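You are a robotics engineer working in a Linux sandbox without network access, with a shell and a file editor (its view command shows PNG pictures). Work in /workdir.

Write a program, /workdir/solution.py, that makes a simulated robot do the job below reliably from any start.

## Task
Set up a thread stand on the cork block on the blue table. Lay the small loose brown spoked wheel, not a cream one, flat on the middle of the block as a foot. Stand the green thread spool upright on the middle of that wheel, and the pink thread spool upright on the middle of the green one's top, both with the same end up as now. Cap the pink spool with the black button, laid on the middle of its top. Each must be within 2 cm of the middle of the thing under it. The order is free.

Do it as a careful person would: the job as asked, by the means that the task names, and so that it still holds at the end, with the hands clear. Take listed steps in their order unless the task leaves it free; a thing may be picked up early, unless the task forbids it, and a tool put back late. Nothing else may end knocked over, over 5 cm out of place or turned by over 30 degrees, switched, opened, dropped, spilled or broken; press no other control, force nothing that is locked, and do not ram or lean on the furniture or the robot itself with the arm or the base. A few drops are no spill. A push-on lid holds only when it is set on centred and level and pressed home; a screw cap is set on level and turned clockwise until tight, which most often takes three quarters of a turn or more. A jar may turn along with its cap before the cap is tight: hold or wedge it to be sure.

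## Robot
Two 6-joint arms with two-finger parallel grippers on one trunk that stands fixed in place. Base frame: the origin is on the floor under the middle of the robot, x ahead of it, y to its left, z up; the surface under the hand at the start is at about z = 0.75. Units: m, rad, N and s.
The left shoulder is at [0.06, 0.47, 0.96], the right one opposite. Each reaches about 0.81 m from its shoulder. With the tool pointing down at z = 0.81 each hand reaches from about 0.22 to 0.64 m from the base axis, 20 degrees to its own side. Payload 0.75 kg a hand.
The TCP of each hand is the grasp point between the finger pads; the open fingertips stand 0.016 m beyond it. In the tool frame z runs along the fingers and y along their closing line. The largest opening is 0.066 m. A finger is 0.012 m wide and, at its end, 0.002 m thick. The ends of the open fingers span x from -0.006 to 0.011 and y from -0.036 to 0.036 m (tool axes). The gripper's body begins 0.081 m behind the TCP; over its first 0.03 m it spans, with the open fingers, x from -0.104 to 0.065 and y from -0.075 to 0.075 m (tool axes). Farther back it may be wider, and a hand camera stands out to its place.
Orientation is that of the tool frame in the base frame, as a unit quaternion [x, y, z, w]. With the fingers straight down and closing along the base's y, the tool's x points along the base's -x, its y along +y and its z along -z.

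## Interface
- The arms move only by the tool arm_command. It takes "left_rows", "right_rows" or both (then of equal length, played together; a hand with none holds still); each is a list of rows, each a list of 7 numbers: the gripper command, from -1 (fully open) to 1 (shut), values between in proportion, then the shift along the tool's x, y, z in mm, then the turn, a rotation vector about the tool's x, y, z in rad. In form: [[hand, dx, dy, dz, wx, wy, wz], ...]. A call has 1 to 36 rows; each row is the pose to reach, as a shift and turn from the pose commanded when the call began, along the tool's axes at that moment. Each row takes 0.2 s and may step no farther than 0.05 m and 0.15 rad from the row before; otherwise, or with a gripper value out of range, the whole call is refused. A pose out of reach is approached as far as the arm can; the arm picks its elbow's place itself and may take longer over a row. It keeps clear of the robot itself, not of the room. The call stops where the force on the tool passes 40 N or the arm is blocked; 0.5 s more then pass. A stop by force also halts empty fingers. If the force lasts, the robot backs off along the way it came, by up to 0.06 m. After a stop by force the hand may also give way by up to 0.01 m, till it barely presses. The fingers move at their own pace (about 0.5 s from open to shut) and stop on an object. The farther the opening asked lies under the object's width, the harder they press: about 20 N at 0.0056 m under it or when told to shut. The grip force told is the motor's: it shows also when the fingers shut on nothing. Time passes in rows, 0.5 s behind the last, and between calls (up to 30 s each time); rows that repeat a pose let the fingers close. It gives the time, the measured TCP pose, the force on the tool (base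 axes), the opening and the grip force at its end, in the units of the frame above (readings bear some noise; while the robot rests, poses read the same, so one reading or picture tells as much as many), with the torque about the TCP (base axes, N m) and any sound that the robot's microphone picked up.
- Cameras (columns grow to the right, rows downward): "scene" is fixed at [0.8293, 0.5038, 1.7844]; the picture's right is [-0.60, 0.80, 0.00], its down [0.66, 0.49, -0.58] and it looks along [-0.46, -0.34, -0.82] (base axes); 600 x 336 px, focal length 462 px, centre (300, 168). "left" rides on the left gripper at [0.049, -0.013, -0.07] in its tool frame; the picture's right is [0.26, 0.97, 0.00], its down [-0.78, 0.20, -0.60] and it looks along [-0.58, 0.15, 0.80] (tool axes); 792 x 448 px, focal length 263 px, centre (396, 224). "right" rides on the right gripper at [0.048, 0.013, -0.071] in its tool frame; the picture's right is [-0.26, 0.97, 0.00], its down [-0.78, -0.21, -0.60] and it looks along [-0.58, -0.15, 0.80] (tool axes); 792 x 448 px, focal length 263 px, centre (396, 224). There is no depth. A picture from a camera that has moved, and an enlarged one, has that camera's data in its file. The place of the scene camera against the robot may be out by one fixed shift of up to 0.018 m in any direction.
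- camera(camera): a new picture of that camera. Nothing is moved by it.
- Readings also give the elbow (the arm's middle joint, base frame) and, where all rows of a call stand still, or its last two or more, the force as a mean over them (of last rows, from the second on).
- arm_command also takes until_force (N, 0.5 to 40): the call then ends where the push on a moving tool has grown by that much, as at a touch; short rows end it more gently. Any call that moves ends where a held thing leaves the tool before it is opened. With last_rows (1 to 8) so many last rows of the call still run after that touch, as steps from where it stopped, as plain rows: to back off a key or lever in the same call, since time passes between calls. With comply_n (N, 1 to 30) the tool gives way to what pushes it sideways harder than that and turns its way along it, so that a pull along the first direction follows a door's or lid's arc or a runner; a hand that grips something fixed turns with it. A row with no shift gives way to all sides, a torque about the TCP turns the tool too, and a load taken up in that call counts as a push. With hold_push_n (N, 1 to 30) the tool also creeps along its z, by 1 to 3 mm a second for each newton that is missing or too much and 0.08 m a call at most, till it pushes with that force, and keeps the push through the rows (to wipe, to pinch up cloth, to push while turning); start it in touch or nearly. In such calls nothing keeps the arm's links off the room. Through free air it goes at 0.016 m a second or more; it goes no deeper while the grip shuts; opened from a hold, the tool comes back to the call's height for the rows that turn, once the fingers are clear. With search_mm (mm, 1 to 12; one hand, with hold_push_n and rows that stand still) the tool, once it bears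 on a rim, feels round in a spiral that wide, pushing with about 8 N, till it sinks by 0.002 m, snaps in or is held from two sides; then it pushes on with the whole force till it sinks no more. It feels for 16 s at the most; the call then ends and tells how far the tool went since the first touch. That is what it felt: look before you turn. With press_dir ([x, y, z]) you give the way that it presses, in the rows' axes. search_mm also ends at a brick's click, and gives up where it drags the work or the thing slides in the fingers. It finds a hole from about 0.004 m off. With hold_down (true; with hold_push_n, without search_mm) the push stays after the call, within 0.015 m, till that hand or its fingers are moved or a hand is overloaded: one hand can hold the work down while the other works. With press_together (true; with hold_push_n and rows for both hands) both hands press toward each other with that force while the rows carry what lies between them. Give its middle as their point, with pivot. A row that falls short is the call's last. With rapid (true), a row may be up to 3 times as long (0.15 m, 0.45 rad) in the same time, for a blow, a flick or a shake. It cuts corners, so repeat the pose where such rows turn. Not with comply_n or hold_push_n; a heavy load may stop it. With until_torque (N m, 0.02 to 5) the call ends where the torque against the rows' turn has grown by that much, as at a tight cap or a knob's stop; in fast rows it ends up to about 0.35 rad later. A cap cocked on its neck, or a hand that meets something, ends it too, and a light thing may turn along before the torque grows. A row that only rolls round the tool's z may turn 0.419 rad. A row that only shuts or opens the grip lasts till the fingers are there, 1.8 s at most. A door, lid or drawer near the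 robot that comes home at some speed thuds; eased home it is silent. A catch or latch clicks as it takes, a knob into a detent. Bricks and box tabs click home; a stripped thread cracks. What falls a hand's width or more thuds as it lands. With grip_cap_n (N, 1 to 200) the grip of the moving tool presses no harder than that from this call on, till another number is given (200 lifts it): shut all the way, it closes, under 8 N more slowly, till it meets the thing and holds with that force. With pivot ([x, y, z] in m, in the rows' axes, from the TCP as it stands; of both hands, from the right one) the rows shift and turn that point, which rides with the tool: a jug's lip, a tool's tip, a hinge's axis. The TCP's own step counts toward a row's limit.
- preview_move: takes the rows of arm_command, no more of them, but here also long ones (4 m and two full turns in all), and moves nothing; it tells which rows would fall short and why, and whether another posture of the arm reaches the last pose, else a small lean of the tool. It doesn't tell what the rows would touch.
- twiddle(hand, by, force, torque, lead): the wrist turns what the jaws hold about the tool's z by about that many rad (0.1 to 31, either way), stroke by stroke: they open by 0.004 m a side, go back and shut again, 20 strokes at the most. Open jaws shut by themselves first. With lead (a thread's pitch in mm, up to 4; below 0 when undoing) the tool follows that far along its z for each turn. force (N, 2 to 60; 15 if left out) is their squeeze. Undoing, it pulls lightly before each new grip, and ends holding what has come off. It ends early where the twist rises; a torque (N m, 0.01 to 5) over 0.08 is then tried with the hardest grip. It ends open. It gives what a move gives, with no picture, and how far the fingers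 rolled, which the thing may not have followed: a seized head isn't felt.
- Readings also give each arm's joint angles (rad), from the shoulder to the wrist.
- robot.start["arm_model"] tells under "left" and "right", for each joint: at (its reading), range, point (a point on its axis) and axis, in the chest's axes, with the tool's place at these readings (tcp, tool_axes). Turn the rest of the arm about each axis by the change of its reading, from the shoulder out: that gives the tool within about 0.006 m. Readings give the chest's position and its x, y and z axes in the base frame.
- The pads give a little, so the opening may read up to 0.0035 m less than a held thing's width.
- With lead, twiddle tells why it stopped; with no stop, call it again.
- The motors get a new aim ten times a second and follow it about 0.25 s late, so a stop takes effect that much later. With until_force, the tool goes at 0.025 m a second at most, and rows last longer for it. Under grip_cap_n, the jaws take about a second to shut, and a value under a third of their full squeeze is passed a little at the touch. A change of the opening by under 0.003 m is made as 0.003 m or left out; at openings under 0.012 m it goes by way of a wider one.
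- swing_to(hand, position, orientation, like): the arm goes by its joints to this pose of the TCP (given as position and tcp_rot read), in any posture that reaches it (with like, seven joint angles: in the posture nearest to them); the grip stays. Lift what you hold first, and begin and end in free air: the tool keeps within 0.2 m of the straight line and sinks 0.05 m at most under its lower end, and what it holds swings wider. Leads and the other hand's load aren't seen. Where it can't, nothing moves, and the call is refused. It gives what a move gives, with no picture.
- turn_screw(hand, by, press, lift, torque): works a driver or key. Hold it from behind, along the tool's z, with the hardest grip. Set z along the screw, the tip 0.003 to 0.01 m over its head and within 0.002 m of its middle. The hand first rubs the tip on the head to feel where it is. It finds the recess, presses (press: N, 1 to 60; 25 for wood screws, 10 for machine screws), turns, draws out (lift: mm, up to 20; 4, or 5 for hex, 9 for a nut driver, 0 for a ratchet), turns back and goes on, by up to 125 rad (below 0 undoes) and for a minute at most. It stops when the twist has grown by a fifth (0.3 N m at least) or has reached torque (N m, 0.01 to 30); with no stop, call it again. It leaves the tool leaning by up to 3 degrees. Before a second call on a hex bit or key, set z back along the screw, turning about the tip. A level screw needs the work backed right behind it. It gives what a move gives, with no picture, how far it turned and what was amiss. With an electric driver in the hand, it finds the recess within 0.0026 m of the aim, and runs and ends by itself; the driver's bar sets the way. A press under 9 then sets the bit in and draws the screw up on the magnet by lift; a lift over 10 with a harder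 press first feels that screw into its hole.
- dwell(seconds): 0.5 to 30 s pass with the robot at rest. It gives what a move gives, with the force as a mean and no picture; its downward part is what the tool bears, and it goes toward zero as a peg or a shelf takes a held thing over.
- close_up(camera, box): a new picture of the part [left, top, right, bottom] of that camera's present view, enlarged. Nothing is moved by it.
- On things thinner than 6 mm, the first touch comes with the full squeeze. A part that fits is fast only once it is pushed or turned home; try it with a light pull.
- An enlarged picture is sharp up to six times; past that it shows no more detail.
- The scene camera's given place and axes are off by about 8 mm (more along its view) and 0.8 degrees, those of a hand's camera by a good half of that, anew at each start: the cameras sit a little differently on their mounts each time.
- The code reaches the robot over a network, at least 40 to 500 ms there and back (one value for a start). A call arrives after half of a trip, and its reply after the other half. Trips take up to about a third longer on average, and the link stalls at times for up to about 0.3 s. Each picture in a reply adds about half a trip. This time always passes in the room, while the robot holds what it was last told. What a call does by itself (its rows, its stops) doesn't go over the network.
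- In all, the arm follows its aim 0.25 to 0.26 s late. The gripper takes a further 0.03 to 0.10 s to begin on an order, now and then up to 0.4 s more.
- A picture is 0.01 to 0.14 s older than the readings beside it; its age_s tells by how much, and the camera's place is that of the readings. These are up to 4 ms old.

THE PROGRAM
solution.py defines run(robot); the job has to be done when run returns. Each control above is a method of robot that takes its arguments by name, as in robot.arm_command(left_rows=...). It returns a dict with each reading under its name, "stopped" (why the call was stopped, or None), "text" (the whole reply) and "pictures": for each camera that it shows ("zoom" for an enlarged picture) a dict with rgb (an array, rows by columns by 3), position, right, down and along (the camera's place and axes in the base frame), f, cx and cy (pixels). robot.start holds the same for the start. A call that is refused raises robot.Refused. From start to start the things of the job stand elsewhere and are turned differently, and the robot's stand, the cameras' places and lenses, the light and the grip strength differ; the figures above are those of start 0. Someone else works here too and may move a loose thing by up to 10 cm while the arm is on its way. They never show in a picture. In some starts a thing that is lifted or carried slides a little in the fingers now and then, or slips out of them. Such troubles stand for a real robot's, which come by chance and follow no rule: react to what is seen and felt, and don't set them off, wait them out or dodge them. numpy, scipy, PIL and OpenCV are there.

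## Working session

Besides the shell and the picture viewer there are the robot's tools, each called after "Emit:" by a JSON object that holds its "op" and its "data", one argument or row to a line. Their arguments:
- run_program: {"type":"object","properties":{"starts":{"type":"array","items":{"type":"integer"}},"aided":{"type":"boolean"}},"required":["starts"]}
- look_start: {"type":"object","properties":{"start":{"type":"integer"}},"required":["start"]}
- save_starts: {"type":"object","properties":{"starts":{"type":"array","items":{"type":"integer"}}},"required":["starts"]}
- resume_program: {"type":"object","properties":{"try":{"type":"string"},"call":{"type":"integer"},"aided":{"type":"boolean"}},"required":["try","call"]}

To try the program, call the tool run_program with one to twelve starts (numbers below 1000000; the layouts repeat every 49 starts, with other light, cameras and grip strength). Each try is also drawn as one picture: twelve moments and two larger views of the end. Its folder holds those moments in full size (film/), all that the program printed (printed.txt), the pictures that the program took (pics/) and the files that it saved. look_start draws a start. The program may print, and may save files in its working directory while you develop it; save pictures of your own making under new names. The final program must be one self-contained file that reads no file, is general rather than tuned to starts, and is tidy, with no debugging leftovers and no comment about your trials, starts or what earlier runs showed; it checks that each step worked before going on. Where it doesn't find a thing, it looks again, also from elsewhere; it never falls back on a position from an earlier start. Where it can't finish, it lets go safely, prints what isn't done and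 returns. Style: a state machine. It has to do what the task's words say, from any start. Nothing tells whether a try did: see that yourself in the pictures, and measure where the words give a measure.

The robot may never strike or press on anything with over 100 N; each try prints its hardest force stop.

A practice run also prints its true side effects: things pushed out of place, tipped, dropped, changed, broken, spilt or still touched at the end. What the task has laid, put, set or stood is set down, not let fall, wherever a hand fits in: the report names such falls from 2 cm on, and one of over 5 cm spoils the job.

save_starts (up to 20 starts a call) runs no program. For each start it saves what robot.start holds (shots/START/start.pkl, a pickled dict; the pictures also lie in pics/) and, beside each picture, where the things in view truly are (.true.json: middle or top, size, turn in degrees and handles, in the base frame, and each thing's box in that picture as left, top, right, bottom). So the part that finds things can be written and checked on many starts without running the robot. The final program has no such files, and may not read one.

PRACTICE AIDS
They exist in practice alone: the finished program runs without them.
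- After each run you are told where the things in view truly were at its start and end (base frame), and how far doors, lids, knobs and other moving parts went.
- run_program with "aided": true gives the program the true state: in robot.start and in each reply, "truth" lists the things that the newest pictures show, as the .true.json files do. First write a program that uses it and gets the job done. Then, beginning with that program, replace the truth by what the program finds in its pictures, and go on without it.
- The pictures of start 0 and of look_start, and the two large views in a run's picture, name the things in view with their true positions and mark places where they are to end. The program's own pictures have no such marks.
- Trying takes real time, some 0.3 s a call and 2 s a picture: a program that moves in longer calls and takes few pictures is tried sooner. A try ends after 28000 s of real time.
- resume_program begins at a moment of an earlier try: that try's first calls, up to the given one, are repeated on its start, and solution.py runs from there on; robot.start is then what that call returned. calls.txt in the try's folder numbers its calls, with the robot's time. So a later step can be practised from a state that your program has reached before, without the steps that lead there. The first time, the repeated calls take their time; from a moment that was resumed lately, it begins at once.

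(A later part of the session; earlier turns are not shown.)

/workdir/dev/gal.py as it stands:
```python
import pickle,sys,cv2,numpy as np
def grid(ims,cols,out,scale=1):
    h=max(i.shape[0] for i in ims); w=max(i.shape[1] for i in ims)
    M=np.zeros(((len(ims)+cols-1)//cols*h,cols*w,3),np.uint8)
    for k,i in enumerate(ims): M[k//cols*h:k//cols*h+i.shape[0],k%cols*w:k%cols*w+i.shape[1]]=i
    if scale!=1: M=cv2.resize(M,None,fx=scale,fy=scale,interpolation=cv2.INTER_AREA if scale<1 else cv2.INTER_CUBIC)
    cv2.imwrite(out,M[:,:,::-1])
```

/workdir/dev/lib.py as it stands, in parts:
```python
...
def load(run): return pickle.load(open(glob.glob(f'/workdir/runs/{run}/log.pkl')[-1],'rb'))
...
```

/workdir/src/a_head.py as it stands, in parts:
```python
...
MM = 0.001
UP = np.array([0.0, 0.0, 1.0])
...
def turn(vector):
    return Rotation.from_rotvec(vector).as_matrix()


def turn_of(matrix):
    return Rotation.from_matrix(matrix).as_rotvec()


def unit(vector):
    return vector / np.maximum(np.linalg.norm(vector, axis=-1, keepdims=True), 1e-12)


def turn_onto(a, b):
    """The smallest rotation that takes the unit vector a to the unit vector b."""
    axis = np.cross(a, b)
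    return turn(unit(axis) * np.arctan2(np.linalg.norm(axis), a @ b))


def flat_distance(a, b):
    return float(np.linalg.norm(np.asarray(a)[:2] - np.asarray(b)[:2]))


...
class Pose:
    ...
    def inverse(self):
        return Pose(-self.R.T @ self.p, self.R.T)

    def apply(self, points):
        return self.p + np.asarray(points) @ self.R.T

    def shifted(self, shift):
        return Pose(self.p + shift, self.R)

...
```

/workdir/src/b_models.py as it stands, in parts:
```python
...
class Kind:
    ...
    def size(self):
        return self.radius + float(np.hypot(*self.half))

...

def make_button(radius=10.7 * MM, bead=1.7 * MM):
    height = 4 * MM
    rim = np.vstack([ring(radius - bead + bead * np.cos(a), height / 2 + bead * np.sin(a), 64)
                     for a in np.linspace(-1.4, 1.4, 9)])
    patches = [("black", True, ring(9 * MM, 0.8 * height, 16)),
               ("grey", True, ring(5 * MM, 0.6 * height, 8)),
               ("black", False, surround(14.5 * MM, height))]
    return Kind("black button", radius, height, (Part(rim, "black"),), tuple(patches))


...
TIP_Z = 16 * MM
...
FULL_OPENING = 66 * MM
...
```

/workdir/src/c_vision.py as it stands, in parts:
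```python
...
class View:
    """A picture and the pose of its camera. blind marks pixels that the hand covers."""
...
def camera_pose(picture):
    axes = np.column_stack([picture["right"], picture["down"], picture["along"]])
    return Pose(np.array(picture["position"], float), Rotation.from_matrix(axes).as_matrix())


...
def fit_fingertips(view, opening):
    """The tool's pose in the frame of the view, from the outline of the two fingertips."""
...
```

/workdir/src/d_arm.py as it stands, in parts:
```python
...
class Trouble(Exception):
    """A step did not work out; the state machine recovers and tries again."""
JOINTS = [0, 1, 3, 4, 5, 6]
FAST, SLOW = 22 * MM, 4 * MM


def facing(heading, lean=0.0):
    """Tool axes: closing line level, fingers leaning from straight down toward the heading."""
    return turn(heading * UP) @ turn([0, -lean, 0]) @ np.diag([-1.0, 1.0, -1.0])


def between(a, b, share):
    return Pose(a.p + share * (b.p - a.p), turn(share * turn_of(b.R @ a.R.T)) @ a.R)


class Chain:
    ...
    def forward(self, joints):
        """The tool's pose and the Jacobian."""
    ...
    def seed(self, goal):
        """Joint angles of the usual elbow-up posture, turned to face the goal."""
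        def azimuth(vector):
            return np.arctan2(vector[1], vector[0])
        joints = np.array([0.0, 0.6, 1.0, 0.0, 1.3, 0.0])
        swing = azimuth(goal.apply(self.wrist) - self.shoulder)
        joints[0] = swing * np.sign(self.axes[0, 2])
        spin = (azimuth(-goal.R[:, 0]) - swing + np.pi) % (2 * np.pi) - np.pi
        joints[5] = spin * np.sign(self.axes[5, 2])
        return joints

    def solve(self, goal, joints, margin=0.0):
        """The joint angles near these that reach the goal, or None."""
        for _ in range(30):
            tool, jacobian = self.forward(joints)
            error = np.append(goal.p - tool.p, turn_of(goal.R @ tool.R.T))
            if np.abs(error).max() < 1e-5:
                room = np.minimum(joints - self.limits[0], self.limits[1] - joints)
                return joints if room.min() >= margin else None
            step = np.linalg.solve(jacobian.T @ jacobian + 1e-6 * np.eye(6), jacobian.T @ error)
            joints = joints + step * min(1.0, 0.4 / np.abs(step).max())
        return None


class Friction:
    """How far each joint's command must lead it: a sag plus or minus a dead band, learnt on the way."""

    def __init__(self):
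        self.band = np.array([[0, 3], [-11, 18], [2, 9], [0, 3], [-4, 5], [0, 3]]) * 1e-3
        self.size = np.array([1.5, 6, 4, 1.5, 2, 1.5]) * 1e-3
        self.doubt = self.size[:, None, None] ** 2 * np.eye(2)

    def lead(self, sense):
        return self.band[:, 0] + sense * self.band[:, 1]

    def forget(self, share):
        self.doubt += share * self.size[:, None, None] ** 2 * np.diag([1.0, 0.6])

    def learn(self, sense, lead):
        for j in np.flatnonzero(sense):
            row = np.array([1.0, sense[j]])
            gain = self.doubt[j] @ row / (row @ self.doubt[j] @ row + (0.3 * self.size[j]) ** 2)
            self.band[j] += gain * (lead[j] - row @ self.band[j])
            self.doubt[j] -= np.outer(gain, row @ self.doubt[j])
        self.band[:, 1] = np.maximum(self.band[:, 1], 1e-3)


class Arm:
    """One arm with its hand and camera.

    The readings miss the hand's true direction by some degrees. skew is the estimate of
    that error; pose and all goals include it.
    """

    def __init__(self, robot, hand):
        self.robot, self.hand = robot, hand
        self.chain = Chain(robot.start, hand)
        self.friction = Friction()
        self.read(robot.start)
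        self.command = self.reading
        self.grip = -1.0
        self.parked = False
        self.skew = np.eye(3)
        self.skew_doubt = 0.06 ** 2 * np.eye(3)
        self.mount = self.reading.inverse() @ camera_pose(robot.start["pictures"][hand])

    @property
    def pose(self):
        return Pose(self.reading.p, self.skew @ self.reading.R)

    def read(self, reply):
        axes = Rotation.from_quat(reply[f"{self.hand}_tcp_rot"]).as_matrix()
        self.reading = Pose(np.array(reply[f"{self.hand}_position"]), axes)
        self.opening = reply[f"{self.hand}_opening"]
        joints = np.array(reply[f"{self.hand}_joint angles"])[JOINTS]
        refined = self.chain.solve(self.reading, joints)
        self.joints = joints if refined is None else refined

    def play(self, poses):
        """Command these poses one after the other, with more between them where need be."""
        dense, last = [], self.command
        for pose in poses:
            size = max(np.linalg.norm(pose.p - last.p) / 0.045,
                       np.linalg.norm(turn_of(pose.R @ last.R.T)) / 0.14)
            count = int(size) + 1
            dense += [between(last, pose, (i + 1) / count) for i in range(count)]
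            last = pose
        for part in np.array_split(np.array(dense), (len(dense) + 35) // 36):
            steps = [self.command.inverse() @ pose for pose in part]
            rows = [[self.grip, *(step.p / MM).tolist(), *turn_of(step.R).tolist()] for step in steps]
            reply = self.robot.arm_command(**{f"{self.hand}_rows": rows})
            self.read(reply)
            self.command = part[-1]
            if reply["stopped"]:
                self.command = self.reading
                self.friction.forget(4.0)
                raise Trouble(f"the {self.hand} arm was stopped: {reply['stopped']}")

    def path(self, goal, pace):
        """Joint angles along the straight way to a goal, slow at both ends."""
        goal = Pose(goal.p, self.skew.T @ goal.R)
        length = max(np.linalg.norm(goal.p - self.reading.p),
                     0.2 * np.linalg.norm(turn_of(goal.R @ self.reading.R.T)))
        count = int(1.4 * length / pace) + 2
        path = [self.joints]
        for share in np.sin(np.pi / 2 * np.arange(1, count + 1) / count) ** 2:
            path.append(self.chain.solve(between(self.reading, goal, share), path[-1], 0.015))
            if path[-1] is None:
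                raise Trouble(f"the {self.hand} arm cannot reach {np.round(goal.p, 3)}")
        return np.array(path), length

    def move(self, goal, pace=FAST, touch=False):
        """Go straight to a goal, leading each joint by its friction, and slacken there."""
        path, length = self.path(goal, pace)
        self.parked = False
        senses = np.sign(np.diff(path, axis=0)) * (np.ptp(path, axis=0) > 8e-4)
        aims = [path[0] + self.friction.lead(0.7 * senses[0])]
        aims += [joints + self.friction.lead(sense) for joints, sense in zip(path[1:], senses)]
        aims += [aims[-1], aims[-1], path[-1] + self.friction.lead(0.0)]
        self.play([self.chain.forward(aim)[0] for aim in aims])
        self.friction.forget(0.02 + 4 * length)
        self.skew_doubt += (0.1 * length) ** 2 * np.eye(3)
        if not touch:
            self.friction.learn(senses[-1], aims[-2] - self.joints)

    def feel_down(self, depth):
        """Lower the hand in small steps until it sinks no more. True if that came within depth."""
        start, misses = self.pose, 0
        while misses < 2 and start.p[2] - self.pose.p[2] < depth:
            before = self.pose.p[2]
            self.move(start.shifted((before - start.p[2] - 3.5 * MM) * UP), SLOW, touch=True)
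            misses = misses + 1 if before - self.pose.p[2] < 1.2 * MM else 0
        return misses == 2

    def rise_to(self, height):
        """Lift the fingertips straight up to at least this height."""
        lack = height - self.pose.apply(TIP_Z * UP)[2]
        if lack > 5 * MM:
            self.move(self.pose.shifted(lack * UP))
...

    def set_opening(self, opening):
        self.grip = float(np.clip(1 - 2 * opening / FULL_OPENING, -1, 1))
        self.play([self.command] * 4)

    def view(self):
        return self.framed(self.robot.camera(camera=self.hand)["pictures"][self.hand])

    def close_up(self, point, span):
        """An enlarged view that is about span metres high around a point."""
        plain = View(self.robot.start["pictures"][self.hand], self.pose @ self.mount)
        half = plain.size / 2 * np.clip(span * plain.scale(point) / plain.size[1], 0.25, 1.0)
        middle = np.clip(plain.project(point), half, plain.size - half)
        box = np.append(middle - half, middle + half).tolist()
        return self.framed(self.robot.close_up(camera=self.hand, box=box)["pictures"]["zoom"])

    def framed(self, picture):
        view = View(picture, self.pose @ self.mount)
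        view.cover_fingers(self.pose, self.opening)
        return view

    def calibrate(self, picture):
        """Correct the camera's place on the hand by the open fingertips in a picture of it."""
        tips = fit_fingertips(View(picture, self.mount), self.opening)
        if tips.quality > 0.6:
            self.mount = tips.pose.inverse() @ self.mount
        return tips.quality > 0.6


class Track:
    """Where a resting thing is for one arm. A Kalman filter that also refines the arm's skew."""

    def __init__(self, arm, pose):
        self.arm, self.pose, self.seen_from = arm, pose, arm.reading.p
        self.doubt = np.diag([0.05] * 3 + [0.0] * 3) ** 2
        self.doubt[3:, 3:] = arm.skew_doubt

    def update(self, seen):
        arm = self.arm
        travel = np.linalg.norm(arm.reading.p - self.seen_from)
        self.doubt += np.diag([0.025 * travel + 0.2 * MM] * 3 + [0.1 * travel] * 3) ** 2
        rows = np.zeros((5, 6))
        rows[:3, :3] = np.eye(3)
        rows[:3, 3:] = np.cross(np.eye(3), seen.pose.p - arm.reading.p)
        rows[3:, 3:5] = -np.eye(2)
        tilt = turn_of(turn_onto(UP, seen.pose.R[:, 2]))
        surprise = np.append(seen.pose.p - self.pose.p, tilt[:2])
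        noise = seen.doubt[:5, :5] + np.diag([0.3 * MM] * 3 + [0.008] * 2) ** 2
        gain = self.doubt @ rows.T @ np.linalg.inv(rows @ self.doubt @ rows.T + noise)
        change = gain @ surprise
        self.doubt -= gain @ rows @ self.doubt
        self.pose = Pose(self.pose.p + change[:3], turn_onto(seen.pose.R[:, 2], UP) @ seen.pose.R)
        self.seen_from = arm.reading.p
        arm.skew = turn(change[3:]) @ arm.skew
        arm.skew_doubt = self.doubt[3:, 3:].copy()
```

```bash
cd /workdir && cp -r src /workdir/dev/src_v1 && python - <<'EOF'
import re
p='src/d_arm.py'; s=open(p).read()

s=s.replace('''def between(a, b, share):
    return Pose(a.p + share * (b.p - a.p), turn(share * turn_of(b.R @ a.R.T)) @ a.R)
''','''def between(a, b, share, swing=0.0):
    """A pose part of the way from a to b. swing is the turn about the vertical on the whole way."""
    rest = turn_of(a.R.T @ turn(-swing * UP) @ b.R)
    return Pose(a.p + share * (b.p - a.p), turn(share * swing * UP) @ a.R @ turn(share * rest))
''')
s=s.replace('''        def azimuth(vector):
            return np.arctan2(vector[1], vector[0])
        joints = np.array([0.0, 0.6, 1.0, 0.0, 1.3, 0.0])
        swing = azimuth(goal.apply(self.wrist) - self.shoulder)
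        joints[0] = swing * np.sign(self.axes[0, 2])
        spin = (azimuth(-goal.R[:, 0]) - swing + np.pi) % (2 * np.pi) - np.pi
        joints[5] = spin * np.sign(self.axes[5, 2])
        return joints
''','''        joints = np.array([0.0, 0.6, 1.0, 0.0, 1.3, 0.0])
        bearing = self.bearing(goal.apply(self.wrist))
        joints[0] = bearing * np.sign(self.axes[0, 2])
        joints[5] = (self.heading(goal) - bearing) * np.sign(self.axes[5, 2])
        return joints

    def bearing(self, point):
        return azimuth(point - self.shoulder)

    def heading(self, tool):
        """The tool's heading, counted within half a turn of the arm's own direction."""
        bearing = self.bearing(tool.apply(self.wrist))
        return bearing + wrapped(azimuth(tool.R[:, 1]) - np.pi / 2 - bearing)

    def stretch(self, tool):
        """How far the wrist is from the shoulder with the tool at this pose."""
        return float(np.linalg.norm(tool.apply(self.wrist) - self.shoulder))

    def reaches(self, tool):
        """Whether the arm takes this pose with its wrist bent and no joint near its end."""
        if self.stretch(tool) > LONGEST_STRETCH:
            return False
        joints = self.solve(tool, self.seed(tool), 0.06)
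        return joints is not None and joints[4] > 0.25 and abs(joints[3]) < 1.3
''')
s=s.replace('''FAST, SLOW = 22 * MM, 4 * MM
''','''FAST, STEADY, SLOW = 22 * MM, 9 * MM, 4 * MM
LONGEST_STRETCH = 0.595
''')
a=s.index('class Friction:'); b=s.index('class Arm:')
s=s[:a]+'''class Friction:
    """How far each joint's command must lead it: a sag plus or minus a dead band.

    Both are learnt on the way, and both grow at the shoulder as the hand reaches out.
    """

    def __init__(self):
        self.band = np.array([[0, 2.5], [-12, 18], [0, 6], [0, 2], [-1, 4], [0, 3]]) * 1e-3
        self.size = np.array([1.5, 4, 3.5, 3, 3.5, 3]) * 1e-3
        self.doubt = self.size[:, None, None] ** 2 * np.eye(2)

    def lead(self, sense, reach):
        lead = self.band[:, 0] + sense * self.band[:, 1]
        lead[1] += (reach - 0.46) * (0.024 * sense[1] - 0.056)
        return lead

    def forget(self, share):
        self.doubt += share * self.size[:, None, None] ** 2 * np.diag([1.0, 0.5])

    def learn(self, sense, shortfall, noise):
        for j in np.flatnonzero(sense):
            row = np.array([1.0, sense[j]])
            gain = self.doubt[j] @ row / (row @ self.doubt[j] @ row + (noise * self.size[j]) ** 2)
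            self.band[j] += gain * shortfall[j]
            self.doubt[j] -= np.outer(gain, row @ self.doubt[j])
        self.band[:, 1] = np.maximum(self.band[:, 1], 1e-3)


'''+s[b:]
a=s.index('    def path(self'); b=s.index('    def set_opening(')
s=s[:a]+'''    def path(self, goal, pace):
        """Joint angles along the straight way to a goal, slow at both ends, and its length."""
        start, goal = self.reading, Pose(goal.p, self.skew.T @ goal.R)
        swing = self.chain.heading(goal) - self.chain.heading(start)
        length = max(np.linalg.norm(goal.p - start.p), 0.2 * abs(swing),
                     0.2 * np.linalg.norm(turn_of(goal.R @ start.R.T)))
        for _ in range(2):
            count = int(1.4 * length / pace) + 2
            path = [self.joints]
            for share in np.sin(np.pi / 2 * np.arange(1, count + 1) / count) ** 2:
                path.append(self.chain.solve(between(start, goal, share, swing), path[-1], 0.015))
                if path[-1] is None:
                    raise Trouble(f"the {self.hand} arm cannot reach {np.round(goal.p, 3)}")
            length = max(length, 0.2 * np.ptp(path, axis=0).max())
        return np.array(path), length

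    def aim(self, joints, sense):
        """The command that brings the joints to these angles as they turn in this sense."""
        tool = self.chain.forward(joints)[0]
        reach = flat_distance(tool.apply(self.chain.wrist / 2), self.chain.shoulder)
        return self.chain.forward(joints + self.friction.lead(sense, reach))[0]

    def move(self, goal, pace=FAST, touch=False):
        """Go straight to a goal, leading each joint by its friction, and slacken there."""
        path, length = self.path(goal, pace)
        self.parked = False
        senses = np.sign(np.diff(path, axis=0)) * (np.ptp(path, axis=0) > 8e-4)
        aims = [self.aim(path[0], 0.7 * senses[0]), *map(self.aim, path[1:], senses)]
        self.play([*aims, aims[-1], aims[-1], self.aim(path[-1], 0 * senses[0])])
        self.friction.forget(0.03 + 3 * length)
        self.skew_doubt += (0.1 * length) ** 2 * np.eye(3)
        if not touch:
            self.friction.learn(senses[-1], path[-1] - self.joints, 0.4 + 6 * length)

    def feel_down(self, depth):
        """Lower the hand in small steps until it lags. True if that happened within depth."""
        start = self.pose
        for sunk in np.arange(4 * MM, depth, 4 * MM):
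            self.move(start.shifted(-sunk * UP), SLOW, touch=True)
            if self.pose.p[2] - (start.p[2] - sunk) > 5 * MM:
                return True
        return False

    def rise(self, lift, pace=FAST):
        """Lift the hand, drawing it in as much as its reach demands."""
        if lift > 3 * MM:
            inward = unit((self.chain.shoulder - self.pose.p) * [1, 1, 0])
            limit = max(LONGEST_STRETCH, self.chain.stretch(self.pose))
            goals = [self.pose.shifted(lift * (UP + share * inward))
                     for share in np.arange(0, 1.5, 0.1)]
            self.move(next((g for g in goals if self.chain.stretch(g) <= limit), goals[-1]), pace)

    def rise_to(self, height):
        """Lift the fingertips to at least this height."""
        self.rise(height - self.pose.apply(TIP_Z * UP)[2])

    def park(self):
        if not self.parked:
            self.move(Pose(np.array([0.26, self.chain.shoulder[1], 1.04]), facing(0.0)))
            self.parked = True

'''+s[b:]
a=s.index('    def view(self)'); b=s.index('    def close_up(')
s=s[:a]+'''    def view(self):
        picture = self.robot.camera(camera=self.hand)["pictures"][self.hand]
        self.calibrate(picture)
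        return self.framed(picture)

'''+s[b:]
a=s.index('    def calibrate('); b=s.index('class Track:')
s=s[:a]+'''    def calibrate(self, picture):
        """Correct the camera's place on the hand, once, by the open fingertips in its picture."""
        if not self.calibrated and self.opening > FULL_OPENING - 2 * MM:
            tips = fit_fingertips(View(picture, self.mount), self.opening)
            if tips.quality > 0.6:
                self.mount, self.calibrated = tips.pose.inverse() @ self.mount, True


'''+s[b:]
s=s.replace('''        self.mount = self.reading.inverse() @ camera_pose(robot.start["pictures"][hand])
''','''        self.mount = self.reading.inverse() @ camera_pose(robot.start["pictures"][hand])
        self.calibrated = False
''')
s=s.replace('''            rows = [[self.grip, *(step.p / MM).tolist(), *turn_of(step.R).tolist()] for step in steps]
''','''            rows = [[self.grip, *(s.p / MM).tolist(), *turn_of(s.R).tolist()] for s in steps]
''')
s=s.replace("np.linalg.norm(turn_of(pose.R @ last.R.T)) / 0.14)","np.linalg.norm(turn_of(pose.R @ last.R.T)) / 0.14)")
s=s.replace("self.pose = Pose(self.pose.p + change[:3], turn_onto(seen.pose.R[:, 2], UP) @ seen.pose.R)","self.pose = Pose(self.pose.p + change[:3], seen.pose.levelled().R)")
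open(p,'w').write(s)

p='src/a_head.py'; s=open(p).read()
s=s.replace('''def flat_distance(a, b):''','''def azimuth(vector):
    return float(np.arctan2(vector[1], vector[0]))


def wrapped(angle):
    return (angle + np.pi) % (2 * np.pi) - np.pi


def flat_distance(a, b):''')
s=s.replace('''    @property
    def tilt(self):''','''    def levelled(self):
        return Pose(self.p, turn_onto(self.R[:, 2], UP) @ self.R)

    @property
    def tilt(self):''')
open(p,'w').write(s.rstrip('\n')+'\n')

p='src/b_models.py'; s=open(p).read()
s=s.replace('''def make_button(radius=10.7 * MM, bead=1.7 * MM):
    height = 4 * MM
''','''def make_button():
    radius, height, bead = 10.7 * MM, 4 * MM, 1.7 * MM
''')
open(p,'w').write('\n\n'+s.lstrip('\n'))
EOF
grep -n "def \|^class " src/d_arm.py | head -50; python - <<'EOF'
import sys; sys.path.insert(0,'/workdir/dev')
from lib import *
# calibration quality on the start pictures
q=[]
for s in range(40):
    st=pickle.load(open(f'/workdir/shots/{s}/start.pkl','rb'))
    class R: start=st
    for h in ('left','right'):
        a=Arm(R,h); f=fit_fingertips(View(st['pictures'][h],a.mount),a.opening); q.append((f.quality,*f.pose.p*1000))
q=np.array(q); print(np.sort(q[:,0])[:12], q[:,1:].mean(0), q[:,1:].std(0))
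print(a.chain.reaches(Pose(np.array([0.26,-0.47,1.04]),facing(0))), a.chain.solve(Pose(np.array([0.26,-0.47,1.04]),facing(0)),a.joints))
EOF
```

```text
5:class Trouble(Exception):
14:def facing(heading, lean=0.0):
19:def between(a, b, share, swing=0.0):
25:class Chain:
28:    def __init__(self, start, hand):
40:    def forward(self, joints):
51:    def seed(self, goal):
59:    def bearing(self, point):
62:    def heading(self, tool):
67:    def stretch(self, tool):
71:    def reaches(self, tool):
78:    def solve(self, goal, joints, margin=0.0):
91:class Friction:
97:    def __init__(self):
102:    def lead(self, sense, reach):
107:    def forget(self, share):
110:    def learn(self, sense, shortfall, noise):
119:class Arm:
126:    def __init__(self, robot, hand):
140:    def pose(self):
143:    def read(self, reply):
151:    def play(self, poses):
171:    def path(self, goal, pace):
187:    def aim(self, joints, sense):
193:    def move(self, goal, pace=FAST, touch=False):
205:    def feel_down(self, depth):
214:    def rise(self, lift, pace=FAST):
223:    def rise_to(self, height):
227:    def park(self):
232:    def set_opening(self, opening):
236:    def view(self):
241:    def close_up(self, point, span):
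249:    def framed(self, picture):
254:    def calibrate(self, picture):
262:class Track:
265:    def __init__(self, arm, pose):
270:    def update(self, seen):
[0.79 0.8  0.83 0.84 0.85 0.85 0.85 0.85 0.86 0.87 0.87 0.87] [-0.32 -0.1   0.05] [3.38 3.17 4.85]
True [-0.   -0.53  2.13 -0.    1.54 -0.  ]
```

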